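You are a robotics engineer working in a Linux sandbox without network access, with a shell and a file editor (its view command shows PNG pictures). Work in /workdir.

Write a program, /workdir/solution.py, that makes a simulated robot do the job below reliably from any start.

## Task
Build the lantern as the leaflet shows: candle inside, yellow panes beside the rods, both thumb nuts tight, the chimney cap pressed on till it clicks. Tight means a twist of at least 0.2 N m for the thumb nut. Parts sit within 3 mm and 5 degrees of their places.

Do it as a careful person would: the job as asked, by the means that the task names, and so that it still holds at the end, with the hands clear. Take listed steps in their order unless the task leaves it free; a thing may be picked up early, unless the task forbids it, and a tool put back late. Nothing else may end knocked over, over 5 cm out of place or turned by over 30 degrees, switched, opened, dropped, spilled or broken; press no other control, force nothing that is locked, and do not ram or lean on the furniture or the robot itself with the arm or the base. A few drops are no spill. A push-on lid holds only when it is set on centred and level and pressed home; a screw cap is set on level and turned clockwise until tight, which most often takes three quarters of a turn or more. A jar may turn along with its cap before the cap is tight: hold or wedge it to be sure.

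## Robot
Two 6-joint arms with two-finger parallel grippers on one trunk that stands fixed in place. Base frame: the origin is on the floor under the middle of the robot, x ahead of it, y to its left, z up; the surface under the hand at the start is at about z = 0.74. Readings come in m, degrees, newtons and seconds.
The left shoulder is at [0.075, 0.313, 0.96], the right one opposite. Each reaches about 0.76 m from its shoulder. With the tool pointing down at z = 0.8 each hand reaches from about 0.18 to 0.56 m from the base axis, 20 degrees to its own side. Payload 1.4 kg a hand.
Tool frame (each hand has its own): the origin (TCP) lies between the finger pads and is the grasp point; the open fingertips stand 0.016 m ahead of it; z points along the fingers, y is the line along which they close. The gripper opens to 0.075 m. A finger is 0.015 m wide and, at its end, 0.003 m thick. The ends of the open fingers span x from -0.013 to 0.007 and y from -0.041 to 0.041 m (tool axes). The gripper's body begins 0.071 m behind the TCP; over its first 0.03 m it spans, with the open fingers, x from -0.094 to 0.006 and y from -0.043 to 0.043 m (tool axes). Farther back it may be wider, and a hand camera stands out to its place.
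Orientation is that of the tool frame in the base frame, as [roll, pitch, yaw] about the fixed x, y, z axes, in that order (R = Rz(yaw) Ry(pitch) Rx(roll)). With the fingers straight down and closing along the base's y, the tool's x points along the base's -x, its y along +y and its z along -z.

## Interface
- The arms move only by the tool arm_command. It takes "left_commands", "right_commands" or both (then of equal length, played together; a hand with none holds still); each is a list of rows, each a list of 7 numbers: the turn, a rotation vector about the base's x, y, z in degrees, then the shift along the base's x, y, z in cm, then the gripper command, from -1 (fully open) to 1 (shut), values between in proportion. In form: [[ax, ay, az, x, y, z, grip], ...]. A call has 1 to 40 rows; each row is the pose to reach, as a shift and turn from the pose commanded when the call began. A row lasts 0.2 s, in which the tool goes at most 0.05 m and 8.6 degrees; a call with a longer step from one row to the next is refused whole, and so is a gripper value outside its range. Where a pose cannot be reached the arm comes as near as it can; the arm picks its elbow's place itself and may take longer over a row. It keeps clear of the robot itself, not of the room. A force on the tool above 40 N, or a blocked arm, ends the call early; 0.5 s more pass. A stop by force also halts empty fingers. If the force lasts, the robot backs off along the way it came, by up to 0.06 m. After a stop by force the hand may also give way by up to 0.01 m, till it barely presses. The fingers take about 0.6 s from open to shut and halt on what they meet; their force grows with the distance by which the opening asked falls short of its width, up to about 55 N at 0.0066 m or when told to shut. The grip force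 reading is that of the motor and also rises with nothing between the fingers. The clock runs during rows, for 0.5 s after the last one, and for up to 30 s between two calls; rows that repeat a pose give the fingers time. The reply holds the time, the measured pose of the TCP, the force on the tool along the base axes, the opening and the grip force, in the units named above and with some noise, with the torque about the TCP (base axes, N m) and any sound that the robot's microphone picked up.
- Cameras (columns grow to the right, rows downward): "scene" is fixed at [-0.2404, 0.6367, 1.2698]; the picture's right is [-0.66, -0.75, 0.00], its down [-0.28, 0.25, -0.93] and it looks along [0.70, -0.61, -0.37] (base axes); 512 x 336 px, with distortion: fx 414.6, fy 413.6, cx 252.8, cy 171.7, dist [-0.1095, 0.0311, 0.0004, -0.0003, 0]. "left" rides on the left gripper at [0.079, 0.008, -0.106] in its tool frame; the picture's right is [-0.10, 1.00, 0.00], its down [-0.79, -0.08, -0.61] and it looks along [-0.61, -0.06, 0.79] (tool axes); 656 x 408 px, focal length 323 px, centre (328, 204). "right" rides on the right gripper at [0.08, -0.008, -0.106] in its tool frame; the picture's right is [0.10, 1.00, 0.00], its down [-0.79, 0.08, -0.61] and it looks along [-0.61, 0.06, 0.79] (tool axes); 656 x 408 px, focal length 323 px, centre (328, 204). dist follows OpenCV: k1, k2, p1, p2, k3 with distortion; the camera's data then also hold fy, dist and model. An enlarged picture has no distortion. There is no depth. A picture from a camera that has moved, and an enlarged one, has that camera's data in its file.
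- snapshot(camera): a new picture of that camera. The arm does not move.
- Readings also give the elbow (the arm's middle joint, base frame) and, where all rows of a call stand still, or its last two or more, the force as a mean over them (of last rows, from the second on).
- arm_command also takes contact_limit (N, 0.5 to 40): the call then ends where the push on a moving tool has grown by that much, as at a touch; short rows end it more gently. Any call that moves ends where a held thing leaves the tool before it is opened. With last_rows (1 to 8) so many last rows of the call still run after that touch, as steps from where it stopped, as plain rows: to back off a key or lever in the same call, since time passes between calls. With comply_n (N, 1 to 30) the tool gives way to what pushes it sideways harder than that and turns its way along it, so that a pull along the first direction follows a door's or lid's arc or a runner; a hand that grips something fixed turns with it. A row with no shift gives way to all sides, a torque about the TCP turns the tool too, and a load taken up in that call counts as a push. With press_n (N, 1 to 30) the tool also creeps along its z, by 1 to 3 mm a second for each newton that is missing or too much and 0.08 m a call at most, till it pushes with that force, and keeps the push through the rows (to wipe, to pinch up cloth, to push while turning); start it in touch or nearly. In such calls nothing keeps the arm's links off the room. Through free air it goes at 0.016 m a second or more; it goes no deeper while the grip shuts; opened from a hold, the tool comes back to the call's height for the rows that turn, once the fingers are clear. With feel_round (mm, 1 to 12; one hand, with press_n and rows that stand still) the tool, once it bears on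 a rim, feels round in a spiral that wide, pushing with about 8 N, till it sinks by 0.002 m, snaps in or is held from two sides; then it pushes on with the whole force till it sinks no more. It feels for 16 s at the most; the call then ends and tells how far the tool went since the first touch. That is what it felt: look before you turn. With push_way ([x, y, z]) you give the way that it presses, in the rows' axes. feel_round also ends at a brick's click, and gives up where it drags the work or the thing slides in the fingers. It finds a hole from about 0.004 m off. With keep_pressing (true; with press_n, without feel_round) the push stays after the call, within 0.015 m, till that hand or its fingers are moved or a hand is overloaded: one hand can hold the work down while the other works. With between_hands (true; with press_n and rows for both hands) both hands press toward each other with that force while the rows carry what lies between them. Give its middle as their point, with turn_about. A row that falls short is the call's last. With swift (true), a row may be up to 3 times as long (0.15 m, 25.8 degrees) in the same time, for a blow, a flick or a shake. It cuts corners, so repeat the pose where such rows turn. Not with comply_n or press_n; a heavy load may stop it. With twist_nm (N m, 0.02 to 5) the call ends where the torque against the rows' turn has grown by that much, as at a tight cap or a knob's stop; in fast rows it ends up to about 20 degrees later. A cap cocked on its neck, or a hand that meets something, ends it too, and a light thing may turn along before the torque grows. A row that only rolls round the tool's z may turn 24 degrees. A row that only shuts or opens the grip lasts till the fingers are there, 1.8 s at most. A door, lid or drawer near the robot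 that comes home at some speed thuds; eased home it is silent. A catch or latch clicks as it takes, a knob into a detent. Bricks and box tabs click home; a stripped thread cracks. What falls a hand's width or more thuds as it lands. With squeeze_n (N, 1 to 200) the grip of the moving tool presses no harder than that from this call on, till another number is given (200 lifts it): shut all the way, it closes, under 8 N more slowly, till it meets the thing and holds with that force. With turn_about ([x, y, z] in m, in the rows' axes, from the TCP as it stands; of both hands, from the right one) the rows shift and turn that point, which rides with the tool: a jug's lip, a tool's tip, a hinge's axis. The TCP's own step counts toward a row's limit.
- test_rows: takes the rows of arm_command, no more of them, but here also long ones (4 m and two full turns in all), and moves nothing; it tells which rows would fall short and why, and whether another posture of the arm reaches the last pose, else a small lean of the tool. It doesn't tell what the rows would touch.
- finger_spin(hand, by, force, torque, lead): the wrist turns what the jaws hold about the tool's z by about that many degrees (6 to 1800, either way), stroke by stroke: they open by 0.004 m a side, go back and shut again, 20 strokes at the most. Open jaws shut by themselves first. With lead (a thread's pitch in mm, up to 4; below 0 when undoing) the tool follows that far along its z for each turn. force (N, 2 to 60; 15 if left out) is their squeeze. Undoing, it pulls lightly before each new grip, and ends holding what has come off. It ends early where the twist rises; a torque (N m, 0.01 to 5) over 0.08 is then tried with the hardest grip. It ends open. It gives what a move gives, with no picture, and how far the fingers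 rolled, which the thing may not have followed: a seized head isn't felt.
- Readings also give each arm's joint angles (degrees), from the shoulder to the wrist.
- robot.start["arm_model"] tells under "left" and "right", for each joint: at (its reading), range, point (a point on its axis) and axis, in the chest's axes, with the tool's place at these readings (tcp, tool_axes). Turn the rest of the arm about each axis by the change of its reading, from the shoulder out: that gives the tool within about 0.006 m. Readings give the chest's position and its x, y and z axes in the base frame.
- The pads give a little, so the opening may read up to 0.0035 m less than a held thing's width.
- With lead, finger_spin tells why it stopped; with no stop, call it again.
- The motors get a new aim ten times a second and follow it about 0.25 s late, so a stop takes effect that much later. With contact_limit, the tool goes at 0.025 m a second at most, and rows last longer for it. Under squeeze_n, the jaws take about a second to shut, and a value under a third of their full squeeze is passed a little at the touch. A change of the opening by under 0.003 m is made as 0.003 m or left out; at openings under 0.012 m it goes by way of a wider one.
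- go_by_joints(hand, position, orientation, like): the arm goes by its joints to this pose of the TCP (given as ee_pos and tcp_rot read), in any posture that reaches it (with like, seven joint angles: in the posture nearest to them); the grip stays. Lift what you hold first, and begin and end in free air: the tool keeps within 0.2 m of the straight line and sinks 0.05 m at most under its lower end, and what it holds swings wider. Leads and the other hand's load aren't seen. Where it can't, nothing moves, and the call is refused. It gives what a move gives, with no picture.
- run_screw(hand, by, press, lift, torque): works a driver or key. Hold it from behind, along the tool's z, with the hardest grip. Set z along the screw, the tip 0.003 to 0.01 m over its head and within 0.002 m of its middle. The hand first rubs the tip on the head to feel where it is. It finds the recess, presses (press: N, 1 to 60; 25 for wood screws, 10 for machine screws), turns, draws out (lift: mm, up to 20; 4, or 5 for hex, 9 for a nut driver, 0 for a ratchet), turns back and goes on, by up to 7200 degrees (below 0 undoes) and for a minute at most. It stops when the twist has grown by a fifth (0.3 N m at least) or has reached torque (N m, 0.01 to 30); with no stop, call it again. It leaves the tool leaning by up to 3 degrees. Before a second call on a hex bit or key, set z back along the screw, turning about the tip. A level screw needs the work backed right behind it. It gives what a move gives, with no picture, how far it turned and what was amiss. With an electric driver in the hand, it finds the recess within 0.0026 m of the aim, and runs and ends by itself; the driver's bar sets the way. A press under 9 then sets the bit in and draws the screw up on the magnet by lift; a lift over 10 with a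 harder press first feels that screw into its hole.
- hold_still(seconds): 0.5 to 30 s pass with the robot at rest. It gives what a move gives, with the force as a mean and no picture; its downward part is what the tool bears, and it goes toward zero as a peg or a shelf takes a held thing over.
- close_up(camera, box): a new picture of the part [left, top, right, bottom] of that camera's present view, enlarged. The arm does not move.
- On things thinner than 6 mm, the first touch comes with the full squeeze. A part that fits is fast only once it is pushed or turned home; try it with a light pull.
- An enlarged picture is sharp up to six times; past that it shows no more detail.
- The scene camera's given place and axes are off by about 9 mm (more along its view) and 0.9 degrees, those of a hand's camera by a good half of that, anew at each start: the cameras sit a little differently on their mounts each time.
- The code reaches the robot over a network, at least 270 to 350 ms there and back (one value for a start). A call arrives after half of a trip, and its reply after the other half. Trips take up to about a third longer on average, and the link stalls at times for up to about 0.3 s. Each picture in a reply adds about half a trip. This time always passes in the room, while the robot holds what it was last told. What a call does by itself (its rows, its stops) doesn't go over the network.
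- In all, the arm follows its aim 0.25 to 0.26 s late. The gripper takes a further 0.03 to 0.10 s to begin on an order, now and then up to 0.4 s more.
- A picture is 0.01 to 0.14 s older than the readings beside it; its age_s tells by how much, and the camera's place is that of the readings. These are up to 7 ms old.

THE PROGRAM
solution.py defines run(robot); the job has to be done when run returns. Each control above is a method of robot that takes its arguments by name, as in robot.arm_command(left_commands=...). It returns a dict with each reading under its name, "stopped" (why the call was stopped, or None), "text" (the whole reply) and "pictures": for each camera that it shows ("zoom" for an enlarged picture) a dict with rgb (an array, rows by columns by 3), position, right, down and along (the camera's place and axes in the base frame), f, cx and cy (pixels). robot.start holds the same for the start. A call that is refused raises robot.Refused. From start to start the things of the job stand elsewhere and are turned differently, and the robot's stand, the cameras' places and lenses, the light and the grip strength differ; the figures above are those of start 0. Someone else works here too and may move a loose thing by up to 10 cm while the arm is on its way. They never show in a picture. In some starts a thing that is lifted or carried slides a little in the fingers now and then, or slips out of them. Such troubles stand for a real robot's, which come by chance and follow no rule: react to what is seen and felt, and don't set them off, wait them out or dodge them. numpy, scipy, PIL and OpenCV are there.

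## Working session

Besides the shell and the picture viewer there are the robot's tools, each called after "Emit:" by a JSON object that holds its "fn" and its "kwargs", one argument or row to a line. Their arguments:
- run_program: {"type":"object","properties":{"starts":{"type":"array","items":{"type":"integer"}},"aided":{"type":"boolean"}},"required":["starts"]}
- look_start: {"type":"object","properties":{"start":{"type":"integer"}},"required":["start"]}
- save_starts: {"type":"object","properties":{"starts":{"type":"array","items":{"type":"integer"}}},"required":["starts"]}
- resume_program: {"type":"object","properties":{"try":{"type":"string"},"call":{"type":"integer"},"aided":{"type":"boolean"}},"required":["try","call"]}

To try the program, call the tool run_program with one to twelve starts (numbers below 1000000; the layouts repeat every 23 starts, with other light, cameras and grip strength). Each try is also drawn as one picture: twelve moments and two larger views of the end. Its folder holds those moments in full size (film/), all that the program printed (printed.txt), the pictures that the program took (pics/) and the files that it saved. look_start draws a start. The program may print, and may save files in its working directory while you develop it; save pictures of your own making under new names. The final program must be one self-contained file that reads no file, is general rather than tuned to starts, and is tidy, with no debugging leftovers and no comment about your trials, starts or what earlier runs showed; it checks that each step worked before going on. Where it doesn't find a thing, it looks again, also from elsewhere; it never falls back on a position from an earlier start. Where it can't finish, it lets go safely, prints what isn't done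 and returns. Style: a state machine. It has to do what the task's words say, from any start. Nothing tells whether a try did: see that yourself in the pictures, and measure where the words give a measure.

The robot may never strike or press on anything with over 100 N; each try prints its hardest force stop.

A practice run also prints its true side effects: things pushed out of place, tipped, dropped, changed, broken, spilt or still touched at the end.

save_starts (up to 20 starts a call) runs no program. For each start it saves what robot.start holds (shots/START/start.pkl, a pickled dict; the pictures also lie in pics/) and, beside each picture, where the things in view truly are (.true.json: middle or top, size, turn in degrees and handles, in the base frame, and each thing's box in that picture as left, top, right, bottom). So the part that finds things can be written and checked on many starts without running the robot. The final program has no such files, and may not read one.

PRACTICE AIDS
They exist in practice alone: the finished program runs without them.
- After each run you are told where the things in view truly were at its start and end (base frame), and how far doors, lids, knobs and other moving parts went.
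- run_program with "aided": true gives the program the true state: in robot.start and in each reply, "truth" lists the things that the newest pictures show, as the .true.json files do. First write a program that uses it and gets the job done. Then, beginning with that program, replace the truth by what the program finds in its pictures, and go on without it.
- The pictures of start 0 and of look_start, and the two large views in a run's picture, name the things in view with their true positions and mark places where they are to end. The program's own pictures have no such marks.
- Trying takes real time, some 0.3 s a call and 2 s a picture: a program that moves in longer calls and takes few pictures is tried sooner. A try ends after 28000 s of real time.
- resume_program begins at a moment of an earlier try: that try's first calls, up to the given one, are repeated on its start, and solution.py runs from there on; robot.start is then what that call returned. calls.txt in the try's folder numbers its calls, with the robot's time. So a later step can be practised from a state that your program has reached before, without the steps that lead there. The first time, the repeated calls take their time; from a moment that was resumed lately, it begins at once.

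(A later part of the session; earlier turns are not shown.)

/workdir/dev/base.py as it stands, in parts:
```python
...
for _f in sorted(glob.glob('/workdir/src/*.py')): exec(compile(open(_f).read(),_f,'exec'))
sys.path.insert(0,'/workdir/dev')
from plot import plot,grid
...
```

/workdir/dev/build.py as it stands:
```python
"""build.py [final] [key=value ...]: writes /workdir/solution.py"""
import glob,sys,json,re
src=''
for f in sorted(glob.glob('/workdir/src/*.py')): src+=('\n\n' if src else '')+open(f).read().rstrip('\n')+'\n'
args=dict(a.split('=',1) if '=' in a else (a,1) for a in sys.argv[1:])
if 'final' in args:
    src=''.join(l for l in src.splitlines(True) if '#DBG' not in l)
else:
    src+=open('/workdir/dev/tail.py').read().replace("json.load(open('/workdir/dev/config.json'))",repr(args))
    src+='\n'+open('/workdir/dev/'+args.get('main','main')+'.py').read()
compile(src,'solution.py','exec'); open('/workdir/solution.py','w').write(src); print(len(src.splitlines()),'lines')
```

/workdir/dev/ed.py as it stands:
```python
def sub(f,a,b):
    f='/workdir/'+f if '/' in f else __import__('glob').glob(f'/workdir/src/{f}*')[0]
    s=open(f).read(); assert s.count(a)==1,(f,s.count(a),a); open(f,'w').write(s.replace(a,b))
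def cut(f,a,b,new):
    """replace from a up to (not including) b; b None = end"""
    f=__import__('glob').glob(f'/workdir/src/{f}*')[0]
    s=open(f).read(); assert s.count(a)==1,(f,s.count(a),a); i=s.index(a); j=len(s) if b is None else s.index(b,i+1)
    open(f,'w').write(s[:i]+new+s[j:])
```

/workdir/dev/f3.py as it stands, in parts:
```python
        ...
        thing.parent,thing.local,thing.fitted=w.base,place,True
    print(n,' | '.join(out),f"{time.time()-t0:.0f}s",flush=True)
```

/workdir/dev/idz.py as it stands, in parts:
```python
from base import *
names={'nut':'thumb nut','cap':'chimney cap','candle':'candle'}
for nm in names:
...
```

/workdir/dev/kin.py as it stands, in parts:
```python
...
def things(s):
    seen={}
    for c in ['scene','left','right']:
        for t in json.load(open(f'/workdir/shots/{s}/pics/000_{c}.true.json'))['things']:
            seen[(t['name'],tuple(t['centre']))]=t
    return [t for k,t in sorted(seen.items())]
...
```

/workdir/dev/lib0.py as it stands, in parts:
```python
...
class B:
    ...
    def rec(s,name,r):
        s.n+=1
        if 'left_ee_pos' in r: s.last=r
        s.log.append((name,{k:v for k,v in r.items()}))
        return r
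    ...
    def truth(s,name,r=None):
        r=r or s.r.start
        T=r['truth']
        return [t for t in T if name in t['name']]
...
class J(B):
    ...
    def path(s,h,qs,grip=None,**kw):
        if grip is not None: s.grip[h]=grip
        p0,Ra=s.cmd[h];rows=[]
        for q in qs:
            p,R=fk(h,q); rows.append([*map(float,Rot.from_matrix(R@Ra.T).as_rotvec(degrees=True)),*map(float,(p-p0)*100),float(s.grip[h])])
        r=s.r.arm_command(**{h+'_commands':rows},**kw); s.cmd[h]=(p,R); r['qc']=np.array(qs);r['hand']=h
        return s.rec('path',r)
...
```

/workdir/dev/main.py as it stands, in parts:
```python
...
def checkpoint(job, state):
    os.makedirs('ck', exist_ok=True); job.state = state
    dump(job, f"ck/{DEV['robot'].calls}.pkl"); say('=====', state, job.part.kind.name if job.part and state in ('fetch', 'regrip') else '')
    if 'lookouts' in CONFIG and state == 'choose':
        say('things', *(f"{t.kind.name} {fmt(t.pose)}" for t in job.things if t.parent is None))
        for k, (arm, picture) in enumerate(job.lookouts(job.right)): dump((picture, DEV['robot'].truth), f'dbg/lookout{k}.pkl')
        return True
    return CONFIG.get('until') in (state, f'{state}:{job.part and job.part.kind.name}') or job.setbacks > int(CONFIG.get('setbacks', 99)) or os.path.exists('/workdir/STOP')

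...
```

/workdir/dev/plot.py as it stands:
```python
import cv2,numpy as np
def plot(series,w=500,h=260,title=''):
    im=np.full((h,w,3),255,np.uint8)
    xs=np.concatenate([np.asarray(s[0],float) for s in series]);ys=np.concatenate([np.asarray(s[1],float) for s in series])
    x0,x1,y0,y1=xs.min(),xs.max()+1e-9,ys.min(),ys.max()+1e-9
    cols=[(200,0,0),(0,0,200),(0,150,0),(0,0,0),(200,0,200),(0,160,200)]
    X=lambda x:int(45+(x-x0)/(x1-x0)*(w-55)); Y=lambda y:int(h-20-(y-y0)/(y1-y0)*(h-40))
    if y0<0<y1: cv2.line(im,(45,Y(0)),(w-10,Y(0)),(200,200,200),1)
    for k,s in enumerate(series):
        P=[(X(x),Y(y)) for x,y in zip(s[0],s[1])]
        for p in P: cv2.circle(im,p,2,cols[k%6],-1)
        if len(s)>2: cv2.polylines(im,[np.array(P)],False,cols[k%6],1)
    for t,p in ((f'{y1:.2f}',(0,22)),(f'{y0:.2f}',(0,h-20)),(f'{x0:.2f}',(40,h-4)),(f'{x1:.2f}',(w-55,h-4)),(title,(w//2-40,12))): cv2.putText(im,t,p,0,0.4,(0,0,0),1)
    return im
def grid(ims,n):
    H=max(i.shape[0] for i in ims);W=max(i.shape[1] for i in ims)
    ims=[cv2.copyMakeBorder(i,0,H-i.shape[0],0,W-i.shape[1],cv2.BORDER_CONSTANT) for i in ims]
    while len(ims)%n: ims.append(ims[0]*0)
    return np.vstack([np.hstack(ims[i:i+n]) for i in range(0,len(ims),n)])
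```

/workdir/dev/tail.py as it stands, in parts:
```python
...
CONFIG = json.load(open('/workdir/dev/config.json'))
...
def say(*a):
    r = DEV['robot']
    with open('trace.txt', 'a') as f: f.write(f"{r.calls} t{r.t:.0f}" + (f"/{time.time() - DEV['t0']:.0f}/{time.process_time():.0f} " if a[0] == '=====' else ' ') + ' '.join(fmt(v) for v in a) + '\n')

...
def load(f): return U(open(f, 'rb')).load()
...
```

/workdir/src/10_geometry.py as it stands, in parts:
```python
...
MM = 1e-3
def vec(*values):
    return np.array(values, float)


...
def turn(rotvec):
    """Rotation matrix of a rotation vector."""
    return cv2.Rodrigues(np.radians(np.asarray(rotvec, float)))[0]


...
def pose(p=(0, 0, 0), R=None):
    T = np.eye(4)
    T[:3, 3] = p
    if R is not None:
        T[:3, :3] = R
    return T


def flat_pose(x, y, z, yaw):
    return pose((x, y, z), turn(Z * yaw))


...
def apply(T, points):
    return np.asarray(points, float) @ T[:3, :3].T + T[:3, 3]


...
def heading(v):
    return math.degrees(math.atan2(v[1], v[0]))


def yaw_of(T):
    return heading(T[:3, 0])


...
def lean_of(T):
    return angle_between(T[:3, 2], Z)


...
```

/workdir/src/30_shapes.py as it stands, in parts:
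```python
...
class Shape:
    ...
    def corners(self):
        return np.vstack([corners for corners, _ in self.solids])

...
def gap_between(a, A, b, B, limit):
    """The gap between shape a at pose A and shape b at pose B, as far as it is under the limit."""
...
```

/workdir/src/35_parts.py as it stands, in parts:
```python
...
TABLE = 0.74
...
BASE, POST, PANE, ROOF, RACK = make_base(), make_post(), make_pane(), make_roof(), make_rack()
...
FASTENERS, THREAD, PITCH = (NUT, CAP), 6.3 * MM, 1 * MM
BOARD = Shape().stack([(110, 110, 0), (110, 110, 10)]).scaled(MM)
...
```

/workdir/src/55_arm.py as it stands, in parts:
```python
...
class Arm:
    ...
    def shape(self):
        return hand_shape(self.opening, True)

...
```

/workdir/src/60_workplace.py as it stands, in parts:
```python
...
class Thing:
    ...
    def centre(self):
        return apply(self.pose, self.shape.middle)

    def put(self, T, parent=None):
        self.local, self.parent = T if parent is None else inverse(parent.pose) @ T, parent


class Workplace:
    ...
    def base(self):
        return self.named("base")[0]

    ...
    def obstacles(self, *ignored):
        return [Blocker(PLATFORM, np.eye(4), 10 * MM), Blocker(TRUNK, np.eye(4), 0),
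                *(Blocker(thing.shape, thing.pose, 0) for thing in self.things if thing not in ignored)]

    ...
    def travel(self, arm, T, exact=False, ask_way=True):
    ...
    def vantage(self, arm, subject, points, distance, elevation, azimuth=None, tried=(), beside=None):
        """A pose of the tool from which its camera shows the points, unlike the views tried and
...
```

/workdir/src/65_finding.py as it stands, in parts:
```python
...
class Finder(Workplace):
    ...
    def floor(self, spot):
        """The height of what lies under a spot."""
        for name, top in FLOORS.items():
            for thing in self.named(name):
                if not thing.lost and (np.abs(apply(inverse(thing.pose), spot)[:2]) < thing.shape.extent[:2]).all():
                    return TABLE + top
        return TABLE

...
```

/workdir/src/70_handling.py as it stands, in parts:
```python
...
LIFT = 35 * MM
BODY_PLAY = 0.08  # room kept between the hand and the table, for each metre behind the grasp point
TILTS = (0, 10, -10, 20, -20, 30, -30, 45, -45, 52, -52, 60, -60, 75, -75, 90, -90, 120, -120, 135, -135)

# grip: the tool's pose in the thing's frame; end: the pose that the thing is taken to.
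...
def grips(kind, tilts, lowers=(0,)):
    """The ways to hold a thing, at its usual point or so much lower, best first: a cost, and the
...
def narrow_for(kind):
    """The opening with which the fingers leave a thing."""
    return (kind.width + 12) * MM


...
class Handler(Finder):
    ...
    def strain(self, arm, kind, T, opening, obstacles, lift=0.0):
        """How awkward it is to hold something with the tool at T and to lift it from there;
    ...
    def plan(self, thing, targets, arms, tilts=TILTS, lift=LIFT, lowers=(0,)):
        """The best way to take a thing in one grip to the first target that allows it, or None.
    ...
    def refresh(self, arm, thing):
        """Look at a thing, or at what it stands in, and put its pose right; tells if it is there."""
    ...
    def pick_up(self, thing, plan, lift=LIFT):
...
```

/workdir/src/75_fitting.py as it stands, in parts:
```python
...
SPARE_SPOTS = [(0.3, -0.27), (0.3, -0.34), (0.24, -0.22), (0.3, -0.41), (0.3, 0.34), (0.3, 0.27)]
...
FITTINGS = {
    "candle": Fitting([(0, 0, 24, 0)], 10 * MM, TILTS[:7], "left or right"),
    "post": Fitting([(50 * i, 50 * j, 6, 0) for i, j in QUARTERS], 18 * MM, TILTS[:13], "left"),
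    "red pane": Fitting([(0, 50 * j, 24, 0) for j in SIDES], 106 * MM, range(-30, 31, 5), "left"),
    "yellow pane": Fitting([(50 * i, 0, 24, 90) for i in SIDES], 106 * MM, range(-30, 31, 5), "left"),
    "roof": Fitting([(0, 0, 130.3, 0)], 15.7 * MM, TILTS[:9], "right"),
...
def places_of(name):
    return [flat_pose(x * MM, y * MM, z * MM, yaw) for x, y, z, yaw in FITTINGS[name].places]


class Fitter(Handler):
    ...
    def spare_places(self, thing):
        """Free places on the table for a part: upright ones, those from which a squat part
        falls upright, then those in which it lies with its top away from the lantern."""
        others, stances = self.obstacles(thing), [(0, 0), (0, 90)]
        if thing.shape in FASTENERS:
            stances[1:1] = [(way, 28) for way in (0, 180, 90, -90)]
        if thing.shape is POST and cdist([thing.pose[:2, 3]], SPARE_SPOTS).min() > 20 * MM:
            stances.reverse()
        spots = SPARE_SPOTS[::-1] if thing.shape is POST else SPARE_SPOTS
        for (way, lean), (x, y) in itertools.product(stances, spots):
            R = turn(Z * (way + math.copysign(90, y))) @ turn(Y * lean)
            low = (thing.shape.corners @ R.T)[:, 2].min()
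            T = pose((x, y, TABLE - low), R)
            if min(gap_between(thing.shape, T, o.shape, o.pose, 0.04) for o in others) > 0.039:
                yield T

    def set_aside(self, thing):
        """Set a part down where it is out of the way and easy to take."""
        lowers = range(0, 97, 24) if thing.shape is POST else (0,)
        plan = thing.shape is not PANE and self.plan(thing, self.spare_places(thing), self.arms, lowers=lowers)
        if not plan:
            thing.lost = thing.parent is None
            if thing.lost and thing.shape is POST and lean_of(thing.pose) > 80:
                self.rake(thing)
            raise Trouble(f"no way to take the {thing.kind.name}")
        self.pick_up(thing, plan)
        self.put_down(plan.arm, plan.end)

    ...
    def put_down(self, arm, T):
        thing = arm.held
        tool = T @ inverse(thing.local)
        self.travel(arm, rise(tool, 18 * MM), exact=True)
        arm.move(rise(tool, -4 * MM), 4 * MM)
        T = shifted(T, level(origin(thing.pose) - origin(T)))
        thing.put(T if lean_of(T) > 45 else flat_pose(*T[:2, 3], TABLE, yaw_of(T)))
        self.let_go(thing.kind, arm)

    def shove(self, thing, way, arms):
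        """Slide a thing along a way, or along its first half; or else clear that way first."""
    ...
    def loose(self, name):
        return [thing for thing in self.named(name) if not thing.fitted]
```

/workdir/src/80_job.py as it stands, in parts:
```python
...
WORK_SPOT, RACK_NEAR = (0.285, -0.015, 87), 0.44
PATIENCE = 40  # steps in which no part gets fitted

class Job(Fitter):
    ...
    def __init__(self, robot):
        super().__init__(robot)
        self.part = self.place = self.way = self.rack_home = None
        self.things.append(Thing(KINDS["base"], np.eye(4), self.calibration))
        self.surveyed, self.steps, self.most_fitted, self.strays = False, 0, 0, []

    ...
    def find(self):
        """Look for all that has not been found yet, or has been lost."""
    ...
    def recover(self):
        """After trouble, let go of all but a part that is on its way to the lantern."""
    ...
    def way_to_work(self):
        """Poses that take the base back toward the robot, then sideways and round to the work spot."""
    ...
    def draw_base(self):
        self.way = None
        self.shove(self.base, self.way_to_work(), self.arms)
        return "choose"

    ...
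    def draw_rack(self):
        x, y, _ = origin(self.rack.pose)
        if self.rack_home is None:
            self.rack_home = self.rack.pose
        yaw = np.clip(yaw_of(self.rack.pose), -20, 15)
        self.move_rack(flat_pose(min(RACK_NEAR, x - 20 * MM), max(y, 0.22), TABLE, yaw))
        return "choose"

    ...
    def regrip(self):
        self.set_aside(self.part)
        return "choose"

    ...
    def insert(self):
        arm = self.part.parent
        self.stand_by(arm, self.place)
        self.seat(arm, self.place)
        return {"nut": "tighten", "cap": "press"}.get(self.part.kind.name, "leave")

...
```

```bash
cd /workdir; cat > dev/flip2.py <<'EOF'
from base import *
job=load('/workdir/runs/047_start242/ck/488.pkl'); job.setbacks=0
def tilt_of(T): return math.degrees(math.acos(np.clip(-T[2,2],-1,1)))
def place(t,x,y,lean,way):
    R=turn(Z*way)@turn(Y*lean); low=(t.shape.corners@R.T)[:,2].min(); return pose((x,y,job.floor(vec(x,y,0))-low),R)
for name in ('nut','cap'):
    t=job.loose(name)[0]; T0=t.pose; k=t.kind
    # release feasibility by heading, for a grip tilt
    for tilt in (135,142,-135,-142,150,-150):
      for lean in (90,97,104,110):
        for xy in SPARE_SPOTS[:1]:
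            ok=[]
            for way in range(0,360,15):
                T=place(t,*xy,lean,way)
                c,alike=grips(k,(tilt,),(3,))[-1]
                if min(job.strain(job.right,k,T@G,narrow_for(k),job.obstacles(t),LIFT) for G in alike)<math.inf: ok.append(way)
            print(name,tilt,lean,xy,ok,flush=True)
EOF
cd dev; time python3 flip2.py; grep -n "tool_axes" -A6 ../src/20_kinematics.py ../src/10_geometry.py | head -30
```

```text
nut 135 90 (0.3, -0.27) [60, 75, 90]
nut 135 97 (0.3, -0.27) [60, 75, 90, 300]
nut 135 104 (0.3, -0.27) [60, 75, 90, 105]
nut 135 110 (0.3, -0.27) [45, 60, 75, 90, 105, 120, 240, 255, 315]
nut 142 90 (0.3, -0.27) []
nut 142 97 (0.3, -0.27) [60, 75, 90]
nut 142 104 (0.3, -0.27) [60, 75, 90, 300]
nut 142 110 (0.3, -0.27) [60, 75, 90, 105]
nut -135 90 (0.3, -0.27) []
nut -135 97 (0.3, -0.27) [60, 75, 90, 105, 120, 135, 150, 165, 210, 225, 240]
nut -135 104 (0.3, -0.27) [60, 75, 90, 105, 120, 135, 150, 165, 180, 195, 210, 225, 240, 255, 270, 285, 315]
nut -135 110 (0.3, -0.27) [60, 75, 90, 105, 120, 135, 150, 165, 180, 195, 210, 225, 240, 255, 270, 285, 300, 315]
nut -142 90 (0.3, -0.27) []
nut -142 97 (0.3, -0.27) []
nut -142 104 (0.3, -0.27) [60, 75, 90, 105, 120, 135, 150, 210, 225, 240]
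nut -142 110 (0.3, -0.27) [60, 75, 90, 105, 120, 135, 150, 165, 180, 195, 210, 225, 240, 255, 315]
nut 150 90 (0.3, -0.27) []
nut 150 97 (0.3, -0.27) []
nut 150 104 (0.3, -0.27) [60, 75, 90, 300]
nut 150 110 (0.3, -0.27) [60, 75, 90, 300]
nut -150 90 (0.3, -0.27) []
nut -150 97 (0.3, -0.27) []
nut -150 104 (0.3, -0.27) []
nut -150 110 (0.3, -0.27) [75, 90, 105, 120, 135, 150, 225]
cap 135 90 (0.3, -0.27) [60, 75, 90, 300]
cap 135 97 (0.3, -0.27) [45, 60, 75, 90, 300]
cap 135 104 (0.3, -0.27) [45, 60, 75, 90, 105, 255, 315]
cap 135 110 (0.3, -0.27) [45, 60, 75, 90, 105, 120, 240, 255, 315]
cap 142 90 (0.3, -0.27) []
cap 142 97 (0.3, -0.27) [60, 75, 90, 300]
cap 142 104 (0.3, -0.27) [60, 75, 90, 105, 300]
cap 142 110 (0.3, -0.27) [60, 75, 90, 105, 120]
cap -135 90 (0.3, -0.27) [75, 90, 105, 120, 135]
cap -135 97 (0.3, -0.27) [60, 75, 90, 105, 120, 135, 150, 225, 240]
cap -135 104 (0.3, -0.27) [60, 75, 90, 105, 120, 135, 150, 165, 180, 195, 210, 225, 240, 255, 270, 285, 300, 315]
cap -135 110 (0.3, -0.27) [60, 75, 90, 105, 120, 135, 150, 165, 180, 195, 210, 225, 240, 255, 270, 285, 300, 315]
cap -142 90 (0.3, -0.27) []
cap -142 97 (0.3, -0.27) [75, 90, 105, 120, 135]
cap -142 104 (0.3, -0.27) [60, 75, 90, 105, 120, 135, 150, 225, 240]
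cap -142 110 (0.3, -0.27) [60, 75, 90, 105, 120, 135, 150, 165, 180, 195, 210, 225, 240, 255]
cap 150 90 (0.3, -0.27) []
cap 150 97 (0.3, -0.27) []
cap 150 104 (0.3, -0.27) [60, 75, 90, 300]
cap 150 110 (0.3, -0.27) [60, 75, 90, 105, 300]
cap -150 90 (0.3, -0.27) []
cap -150 97 (0.3, -0.27) []
cap -150 104 (0.3, -0.27) []
cap -150 110 (0.3, -0.27) [60, 75, 90, 105, 120, 135, 150, 225, 240]
../src/20_kinematics.py:12:def tool_axes(yaw, tilt=0.0):
../src/20_kinematics.py-13-    """Fingers down with the camera behind them, then tipped forward and turned to a heading."""
../src/20_kinematics.py-14-    return turn(Z * yaw) @ turn(-Y * tilt) @ FINGERS_DOWN
../src/20_kinematics.py-15-
../src/20_kinematics.py-16-
../src/20_kinematics.py-17-def chain(hand, q):
../src/20_kinematics.py-18-    """The tool's pose, and a point on and the direction of each joint's axis."""
real	0m20.669s
user	0m20.799s
sys	0m0.040s
```

```bash
cd /workdir; python3 - <<'EOF'
import sys; sys.path.insert(0,'/workdir/dev')
from ed import *
sub('70','''TILTS = (0, 10, -10, 20, -20, 30, -30, 45, -45, 52, -52, 60, -60, 75, -75, 90, -90, 120, -120, 135, -135)
''','''TILTS = (0, *(sign * tilt for tilt in (10, 20, 30, 45, 52, 60, 75, 90, 120, 135, 142, 150) for sign in (1, -1)))
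''')
sub('75','''        """Free places on the table for a part: upright ones, those from which a squat part
        falls upright, then those in which it lies with its top away from the lantern."""
        others, stances = self.obstacles(thing), [(0, 0), (0, 90)]
        if thing.shape in FASTENERS:
            stances[1:1] = [(way, 28) for way in (0, 180, 90, -90)]
''','''        """Free places on the table for a part: upright ones, those from which a squat part falls
        upright, those in which it lies on its side, and those from which it falls on its side."""
        others, stances = self.obstacles(thing), [(0, 0), (0, 90)]
        if thing.shape in FASTENERS:
            stances[1:1] = [(way, 28) for way in (0, 180, 90, -90)]
            stances += [(180, lean) for lean in (90, 97, 104, 110, 180)]
''')
sub('75','''        lowers = range(0, 97, 24) if thing.shape is POST else (0,)
''','''        lowers = range(0, 97, 24) if thing.shape is POST else (4,) if lean_of(thing.pose) > 120 else (0,)
''')
sub('75','''        thing.put(T if lean_of(T) > 45 else flat_pose(*T[:2, 3], TABLE, yaw_of(T)))
''','''        thing.put(T if lean_of(T) > 45 else flat_pose(*T[:2, 3], TABLE, yaw_of(T)))
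        thing.lost = thing.shape in FASTENERS and lean_of(T) > 45
''')
sub('80','PATIENCE = 40','PATIENCE = 50')
sub('80','''        self.shove(self.base, self.way_to_work(), self.arms)
        return "choose"''','''        self.shove(self.base, self.way_to_work(), self.arms)
        return "find"''')
sub('80','''TABLE, yaw))
        return "choose"''','''TABLE, yaw))
        return "find"''')
sub('80','''            self.rack_home = None
        return "choose"''','''            self.rack_home = None
        return "find"''')
sub('80','''        self.set_aside(self.part)
        return "choose"''','''        self.set_aside(self.part)
        return "find"''')
EOF
cat > dev/flip3.py <<'EOF'
from base import *
job=load('/workdir/runs/047_start242/ck/488.pkl'); job.setbacks=0
def tilt_of(T): return math.degrees(math.acos(np.clip(-T[2,2],-1,1)))
def place(t,x,y,lean,way):
    R=turn(Z*way)@turn(Y*lean); low=(t.shape.corners@R.T)[:,2].min(); return pose((x,y,job.floor(vec(x,y,0))-low),R)
name,lean=sys.argv[1],float(sys.argv[2]); ways=eval(sys.argv[3]) if len(sys.argv)>3 else [0]
job.things.remove(job.loose('cap' if name=='nut' else 'nut')[0])
t=job.loose(name)[0]
for x,y in [(.408,-.242),(.43,-.17),(.48,-.24),(.52,-.2),(.5,-.34),(.47,-.43),(.35,-.3),(.3,-.18),(.42,-.05),(.56,-.3)]:
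  for way in ways:
    t.put(place(t,x,y,lean,way)); s=''; t0=time.time()
    for step in range(5):
        lowers=(4,) if lean_of(t.pose)>120 else (0,)
        p=job.plan(t,job.spare_places(t),job.arms,lowers=lowers)
        if not p: s+=' NONE'; break
        a=t.pose@p.grip; b=p.end@p.grip; T=p.end; l=lean_of(T)
        s+=f' [{p.arm.hand[0]} {tilt_of(a):.0f}->{tilt_of(b):.0f} lean {l:.0f} at {T[0,3]:.2f},{T[1,3]:.2f}]'
        if l<45: break
        t.put(place(t,*T[:2,3],90 if l<120 else 180,heading(T[:3,2])))
    print(name,x,y,way,s,f'{time.time()-t0:.0f}s',flush=True)
EOF
cd dev; (python3 flip3.py nut 180 > ../tmp/f1.txt 2>&1 &  python3 flip3.py cap 180 > ../tmp/f2.txt 2>&1; wait); cat ../tmp/f1.txt ../tmp/f2.txt
```

```text
nut 0.408 -0.242 0  [r 45->38 lean 97 at 0.30,-0.27] [r 15->47 lean 28 at 0.30,-0.34] 6s
nut 0.43 -0.17 0  [r 45->38 lean 97 at 0.30,-0.27] [r 15->47 lean 28 at 0.30,-0.34] 6s
nut 0.48 -0.24 0  [r 45->45 lean 90 at 0.30,-0.34] [r 38->24 lean 28 at 0.30,-0.34] 5s
nut 0.52 -0.2 0  [r 45->45 lean 90 at 0.30,-0.34] [r 38->24 lean 28 at 0.30,-0.34] 5s
nut 0.5 -0.34 0  [r 45->45 lean 90 at 0.30,-0.34] [r 38->24 lean 28 at 0.30,-0.34] 4s
nut 0.47 -0.43 0  [r 45->38 lean 97 at 0.30,-0.27] [r 15->47 lean 28 at 0.30,-0.34] 5s
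nut 0.35 -0.3 0  [r 45->38 lean 97 at 0.30,-0.27] [r 15->47 lean 28 at 0.30,-0.34] 5s
nut 0.3 -0.18 0  [r 45->38 lean 97 at 0.30,-0.27] [r 15->47 lean 28 at 0.30,-0.34] 5s
nut 0.42 -0.05 0  [r 45->38 lean 97 at 0.30,-0.27] [r 15->47 lean 28 at 0.30,-0.34] 6s
nut 0.56 -0.3 0  [r 45->45 lean 90 at 0.30,-0.34] [r 38->24 lean 28 at 0.30,-0.34] 4s
cap 0.408 -0.242 0  [r 45->47 lean 90 at 0.30,-0.34] [r 45->45 lean 0 at 0.30,-0.27] 5s
cap 0.43 -0.17 0  [r 45->45 lean 90 at 0.30,-0.34] [r 45->45 lean 0 at 0.30,-0.27] 6s
cap 0.48 -0.24 0  [r 45->45 lean 90 at 0.30,-0.34] [r 45->45 lean 0 at 0.30,-0.27] 5s
cap 0.52 -0.2 0  [r 45->45 lean 90 at 0.30,-0.34] [r 45->45 lean 0 at 0.30,-0.27] 4s
cap 0.5 -0.34 0  [r 45->45 lean 90 at 0.30,-0.34] [r 45->45 lean 0 at 0.30,-0.27] 4s
cap 0.47 -0.43 0  [r 45->47 lean 90 at 0.30,-0.34] [r 45->45 lean 0 at 0.30,-0.27] 4s
cap 0.35 -0.3 0  [r 45->47 lean 90 at 0.30,-0.34] [r 45->45 lean 0 at 0.30,-0.27] 5s
cap 0.3 -0.18 0  [r 45->47 lean 90 at 0.30,-0.34] [r 45->45 lean 0 at 0.30,-0.27] 4s
cap 0.42 -0.05 0  [l 45->47 lean 90 at 0.30,-0.34] [r 45->45 lean 0 at 0.30,-0.27] 5s
cap 0.56 -0.3 0  [r 45->45 lean 90 at 0.30,-0.34] [r 45->45 lean 0 at 0.30,-0.27] 4s
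```

```bash
cd /workdir; python3 - <<'EOF'
import sys; sys.path.insert(0,'/workdir/dev')
from ed import *
sub('75','(90, 97, 104, 110, 180)','(90, 97, 104, 110)')
EOF
cat > dev/tumble.py <<'EOF'
TN = {'nut': 'thumb nut', 'cap': 'chimney cap', 'candle': 'candle'}
rng = np.random.default_rng(int(abs(robot.start['left_ee_pos'][0]) * 1e4) + int(CONFIG.get('seed', 0)))
def tell(name, label):
    robot.snapshot(camera='scene'); a = [(t['centre'], t.get('tilt')) for t in truth(TN[name])]
    robot.snapshot(camera='right'); a += [(t['centre'], t.get('tilt')) for t in truth(TN[name]) if (t['centre'], t.get('tilt')) not in a]
    say('TRUTH', label, name, a)
def worst(name): return max(job.loose(name), key=lambda t: (lean_of(t.pose) > 10, -t.centre[0]))
def restore(name):
    job.setbacks = 0
    for k in range(9):
        try:
            job.part = job.way = None
            job.find(); t = worst(name); say('BELIEF', name, t.pose); tell(name, 'now')
            if lean_of(t.pose) < 10 and job.plan(t, [job.base.pose @ places_of(name)[0]], job.arms, FITTINGS[name].tilts, 0.03) and k + 1:
                job.travel(job.right, job.vantage(job.right, [t], apply(t.pose, t.shape.corners), 0.2, 60))
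                if job.refresh(job.right, t): say('RESTORED', name, k); return True
                t.lost = True; continue
            job.part = t; job.set_aside(t)
        except (Trouble, robot.Refused) as e:
            say('TROUBLE', e); job.setbacks += 1; job.way = None
            with suppress(Trouble): job.recover()
    say('NOT RESTORED', name); return False
def targets(t, leans, spots, height=0):
    for lean in leans:
        for (x, y) in spots:
            for way in rng.permutation(np.arange(0, 360, 30)):
                R = turn(Z * way) @ turn(Y * lean); low = (t.shape.corners @ R.T)[:, 2].min()
                T = pose((x, y, job.floor(vec(x, y, 0)) - low + height), R)
                if min(gap_between(t.shape, T, o.shape, o.pose, 0.04) for o in job.obstacles(t) if o.shape is not BOARD) > 0.03: yield T
def spots(n): return [(rng.uniform(0.33, 0.42), rng.uniform(-0.38, -0.2)) for _ in range(n)]
def put(name, leans, height=0):
    t = worst(name)
    p = job.plan(t, targets(t, leans, spots(3), height), [job.right])
    if not p: say('no plan for the set-up'); return
    job.pick_up(t, p); job.put_down(p.arm, p.end); t.lost = True; say('PUT', name, p.end)
for trial in CONFIG['trials'].split(','):
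    name, mode = trial.split(':'); say('=====', 'TRIAL', trial)
    try:
        if mode == 'flip':
            put(name, (85, 80)); job.find(); tell(name, 'edge'); put(name, (165, 155, 145))
        elif mode == 'side': put(name, (85, 80))
        else: put(name, (rng.uniform(0, 70), 30), float(mode) * MM)
    except (Trouble, robot.Refused) as e:
        say('TROUBLE in set-up', e); job.way = None; job.recover()
    if not restore(name) or os.path.exists('/workdir/STOP'): break
EOF
python3 dev/build.py 'until=fetch:candle' after=tumble trials=nut:flip,cap:flip,cap:40,nut:40,cap:80,nut:80
```

```text
2617 lines
```

Emit:
{"fn": "run_program", "kwargs": {
  "starts": [232,235],
  "aided": true
}}

```text
start 232: the program ran to its end; ended at 947 s after 445 calls; force stops 0; side effects: none; picture: runs/048_start232/film.png
truly, at the start (base frame, m): lantern base middle [0.494, 0.018, 0.813], turned -111.0 degrees; grooved post middle [0.603, 0.204, 0.812], turned -81.0 degrees; grooved post middle [0.557, 0.197, 0.812], turned -81.0 degrees; grooved post middle [0.512, 0.189, 0.812], turned -81.0 degrees; grooved post middle [0.466, 0.182, 0.812], turned -81.0 degrees; red glass pane middle [0.584, 0.308, 0.802], turned -81.0 degrees; red glass pane middle [0.539, 0.301, 0.802], turned -81.0 degrees; yellow glass pane middle [0.497, 0.294, 0.802], turned -81.0 degrees; yellow glass pane middle [0.451, 0.287, 0.802], turned -81.0 degrees; pillar candle middle [0.415, -0.225, 0.77], turned 141.0 degrees; lantern roof middle [0.646, -0.326, 0.781], turned 176.0 degrees; thumb nut middle [0.501, -0.243, 0.757], turned 38.0 degrees; thumb nut middle [0.485, -0.287, 0.757], turned 90.0 degrees; chimney cap middle [0.494, -0.414, 0.752], turned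 11.0 degrees; teal t-shirt middle [0.503, 0.539, 0.772], its own corners (two of the hem, then the upper outer ends) [[0.424, 0.535, 0.741], [0.496, 0.543, 0.741], [0.552, 0.441, 0.741], [0.448, 0.616, 0.741]], the middle of its top edge [0.587, 0.517, 0.745], 20% lying open; square parts board middle [0.56, -0.26, 0.745], turned -90.0 degrees
truly, at the end (base frame, m): lantern base middle [0.277, -0.015, 0.813], turned -102.0 degrees; grooved post middle [0.603, 0.204, 0.812], turned -81.0 degrees; grooved post middle [0.557, 0.197, 0.812], turned -81.0 degrees; grooved post middle [0.512, 0.189, 0.812], turned -81.0 degrees; grooved post middle [0.466, 0.182, 0.812], turned -81.0 degrees; red glass pane middle [0.584, 0.308, 0.802], turned -81.0 degrees; red glass pane middle [0.539, 0.301, 0.802], turned -81.0 degrees; yellow glass pane middle [0.497, 0.294, 0.802], turned -81.0 degrees; yellow glass pane middle [0.451, 0.287, 0.802], turned -81.0 degrees; pillar candle middle [0.402, -0.228, 0.759], turned 89.0 degrees; lantern roof middle [0.646, -0.327, 0.781], turned 177.0 degrees; thumb nut middle [0.5, -0.246, 0.757], turned 39.0 degrees; thumb nut middle [0.295, -0.275, 0.747], turned 99.0 degrees; chimney cap middle [0.412, -0.465, 0.753], turned 140.0 degrees; square parts board middle [0.559, -0.263, 0.745], turned -89.0 degrees; striped cloth middle [0.476, -0.565, 0.759], its own corners [[0.583, -0.551, 0.753], [0.55, -0.643, 0.741], [0.459, -0.623, 0.749], [0.431, -0.479, 0.741]], 26% lying open

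start 235: the program ran to its end; ended at 1047 s after 499 calls; force stops 0; side effects: none; picture: runs/048_start235/film.png
truly, at the start (base frame, m): lantern base middle [0.505, 0.171, 0.813], turned -76.0 degrees; grooved post middle [0.561, 0.337, 0.812], turned -108.0 degrees; grooved post middle [0.517, 0.352, 0.812], turned -108.0 degrees; grooved post middle [0.473, 0.366, 0.812], turned -108.0 degrees; grooved post middle [0.43, 0.381, 0.812], turned -108.0 degrees; red glass pane middle [0.593, 0.439, 0.802], turned -108.0 degrees; red glass pane middle [0.549, 0.453, 0.802], turned -108.0 degrees; yellow glass pane middle [0.508, 0.467, 0.802], turned -108.0 degrees; yellow glass pane middle [0.465, 0.481, 0.802], turned -108.0 degrees; pillar candle middle [0.397, 0.013, 0.77], turned 74.0 degrees; lantern roof middle [0.595, -0.11, 0.781], turned -90.0 degrees; thumb nut middle [0.383, -0.076, 0.747], turned -153.0 degrees; thumb nut middle [0.485, -0.137, 0.757], turned 90.0 degrees; chimney cap middle [0.466, -0.255, 0.752], turned 95.0 degrees; striped cloth middle [0.477, -0.415, 0.761], its own corners [[0.583, -0.401, 0.753], [0.55, -0.493, 0.741], [0.472, -0.466, 0.788], [0.414, -0.319, 0.741]], 25% lying open; teal t-shirt middle [0.503, 0.689, 0.772], its own corners (two of the hem, then the upper outer ends) [[0.424, 0.685, 0.741], [0.496, 0.693, 0.741], [0.552, 0.591, 0.741], [0.448, 0.766, 0.741]], the middle of its top edge [0.587, 0.666, 0.745], 20% lying open
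truly, at the end (base frame, m): lantern base middle [0.295, -0.016, 0.813], turned -86.0 degrees; grooved post middle [0.561, 0.337, 0.812], turned -108.0 degrees; grooved post middle [0.517, 0.352, 0.812], turned -108.0 degrees; grooved post middle [0.473, 0.366, 0.812], turned -108.0 degrees; grooved post middle [0.43, 0.381, 0.812], turned -108.0 degrees; red glass pane middle [0.593, 0.439, 0.802], turned -108.0 degrees; red glass pane middle [0.549, 0.453, 0.802], turned -108.0 degrees; yellow glass pane middle [0.508, 0.467, 0.802], turned -108.0 degrees; yellow glass pane middle [0.465, 0.481, 0.802], turned -108.0 degrees; pillar candle middle [0.246, -0.229, 0.77], turned 139.0 degrees; lantern roof middle [0.596, -0.11, 0.781], turned -90.0 degrees; thumb nut middle [0.298, -0.276, 0.747], turned 177.0 degrees; thumb nut middle [0.486, -0.137, 0.757], turned 90.0 degrees; chimney cap middle [0.425, -0.251, 0.752], turned -90.0 degrees; striped cloth middle [0.476, -0.415, 0.76], its own corners [[0.583, -0.401, 0.753], [0.55, -0.493, 0.741], [0.469, -0.466, 0.769], [0.416, -0.317, 0.741]], 27% lying open; pane stand middle [0.516, 0.422, 0.757], turned -108.0 degrees
```

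```bash
cd /workdir; for s in 232 235; do echo "#### $s"; sed -n '/TRIAL/,$p' runs/048_start$s/trace.txt | grep -a "TRIAL\|TRUTH\|BELIEF\|RESTORED\|TROUBLE\|PUT\|no plan\|Trace\|Error" | cut -c1-210; done
```

```text
#### 232
73 t155/156/21 ===== TRIAL nut:flip
84 t188 PUT nut [[ 342.3 -286.4  752.3] yaw -81.4 lean 85.0]
90 t197 TRUTH edge nut [([0.5, -0.246, 0.757], 0), ([0.339, -0.287, 0.752], 90)]
90 t197 no plan for the set-up
90 t197 BELIEF nut [[ 342.  -288.4  754.6] yaw -179.4 lean 90.0]
92 t197 TRUTH now nut [([0.5, -0.246, 0.757], 0), ([0.339, -0.287, 0.752], 90)]
104 t237 BELIEF nut [[ 298.9 -409.5  740. ] yaw -123.2 lean 0.0]
106 t237 TRUTH now nut [([0.5, -0.246, 0.757], 0), ([0.29, -0.406, 0.747], 0)]
108 t242 RESTORED nut 1
108 t242/240/31 ===== TRIAL cap:flip
119 t275 PUT cap [[ 375.8 -375.5  756.9] yaw -171.4 lean 85.0]
125 t283 TRUTH edge cap [([0.367, -0.402, 0.752], 180)]
125 t283 no plan for the set-up
125 t283 BELIEF cap [[ 377.4 -403.3  767.6] yaw -180.0 lean 179.5]
127 t283 TRUTH now cap [([0.367, -0.402, 0.752], 180)]
134 t309 TROUBLE no free way for the right arm
134 t309 BELIEF cap [[ 373.1 -405.3  799. ] yaw -180.0 lean 179.1]
136 t309 TRUTH now cap [([0.368, -0.401, 0.787], 179)]
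139 t327 TROUBLE the cap is not where it was
178 t400 TROUBLE not to be seen: cap
210 t461 TROUBLE not to be seen: cap
246 t537 TROUBLE not to be seen: cap
266 t578 BELIEF cap [[ 371.8 -405.2  749.9] yaw -173.7 lean 20.0]
268 t578 TRUTH now cap [([0.363, -0.401, 0.752], 160)]
279 t607 BELIEF cap [[ 298.8 -270.2  740. ] yaw -165.0 lean 0.0]
281 t607 TRUTH now cap [([0.288, -0.272, 0.752], 180)]
283 t611 RESTORED cap 6
283 t611/710/59 ===== TRIAL cap:40
294 t639 PUT cap [[ 401.8 -303.4  788.7] yaw 132.9 lean 30.9]
304 t656 BELIEF cap [[ 437.7 -258.9  742.3] yaw -0.1 lean 0.3]
306 t656 TRUTH now cap [([0.428, -0.258, 0.752], 0)]
306 t656 TROUBLE no way to take the cap
310 t665 BELIEF cap [[ 439.1 -257.5  741.2] yaw 1.3 lean 0.5]
312 t665 TRUTH now cap [([0.428, -0.258, 0.752], 0)]
312 t665 TROUBLE no way to take the cap
316 t675 BELIEF cap [[ 439.3 -258.6  740. ] yaw -147.7 lean 0.8]
318 t675 TRUTH now cap [([0.428, -0.258, 0.752], 0)]
318 t675 TROUBLE no way to take the cap
326 t695 BELIEF cap [[ 437.6 -256.8  743.2] yaw -162.0 lean 1.8]
328 t695 TRUTH now cap [([0.428, -0.258, 0.752], 0)]
330 t700 RESTORED cap 3
330 t700/798/68 ===== TRIAL nut:40
341 t728 PUT nut [[ 356.5 -244.9  788.6] yaw -169.1 lean 60.0]
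353 t749 BELIEF nut [[ 348.8 -194.7  737.9] yaw 0.0 lean 0.2]
355 t749 TRUTH now nut [([0.5, -0.246, 0.757], 0), ([0.339, -0.196, 0.747], 180)]
357 t754 RESTORED nut 0
357 t754/847/71 ===== TRIAL cap:80
368 t783 PUT cap [[ 355.5 -376.9  834.2] yaw 150.0 lean 56.5]
380 t804 BELIEF cap [[ 422.  -469.5  744.2] yaw 98.1 lean 5.2]
382 t804 TRUTH now cap [([0.412, -0.465, 0.753], 5)]
384 t809 RESTORED cap 0
384 t809/904/74 ===== TRIAL nut:80
395 t838 PUT nut [[ 347.6 -272.1  823. ] yaw -27.5 lean 24.9]
411 t868 BELIEF nut [[ 296.6 -273.   754.2] yaw 21.9 lean 90.3]
413 t868 TRUTH now nut [([0.5, -0.246, 0.757], 0), ([0.28, -0.274, 0.752], 90)]
428 t909 BELIEF nut [[ 300.6 -275.5  754.1] yaw -89.9 lean 89.9]
430 t909 TRUTH now nut [([0.5, -0.246, 0.757], 0), ([0.291, -0.281, 0.752], 90)]
441 t941 BELIEF nut [[ 299.5 -270.5  740. ] yaw -90.0 lean 0.0]
443 t941 TRUTH now nut [([0.5, -0.246, 0.757], 0), ([0.295, -0.275, 0.747], 0)]
445 t946 RESTORED nut 2
#### 235
139 t324/312/31 ===== TRIAL nut:flip
139 t324 no plan for the set-up
141 t324 TRUTH edge nut [([0.298, -0.276, 0.747], 0), ([0.485, -0.137, 0.757], 0)]
141 t324 no plan for the set-up
141 t324 BELIEF nut [[ 297.8 -270.8  740. ] yaw -30.0 lean 0.0]
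143 t324 TRUTH now nut [([0.298, -0.276, 0.747], 0), ([0.485, -0.137, 0.757], 0)]
145 t354 RESTORED nut 0
145 t354/356/54 ===== TRIAL cap:flip
157 t389 PUT cap [[ 342.3 -234.2  756.9] yaw 145.0 lean 85.0]
167 t410 TRUTH edge cap [([0.364, -0.213, 0.752], 180)]
179 t447 PUT cap [[ 410.1 -249.   763.4] yaw -44.5 lean 165.0]
211 t509 TROUBLE not to be seen: cap
247 t577 TROUBLE not to be seen: cap
283 t643 TROUBLE not to be seen: cap
319 t709 TROUBLE not to be seen: cap
355 t777 TROUBLE not to be seen: cap
391 t846 TROUBLE not to be seen: cap
427 t916 TROUBLE not to be seen: cap
463 t980 TROUBLE not to be seen: cap
499 t1046 TROUBLE not to be seen: cap
499 t1046 NOT RESTORED cap
```

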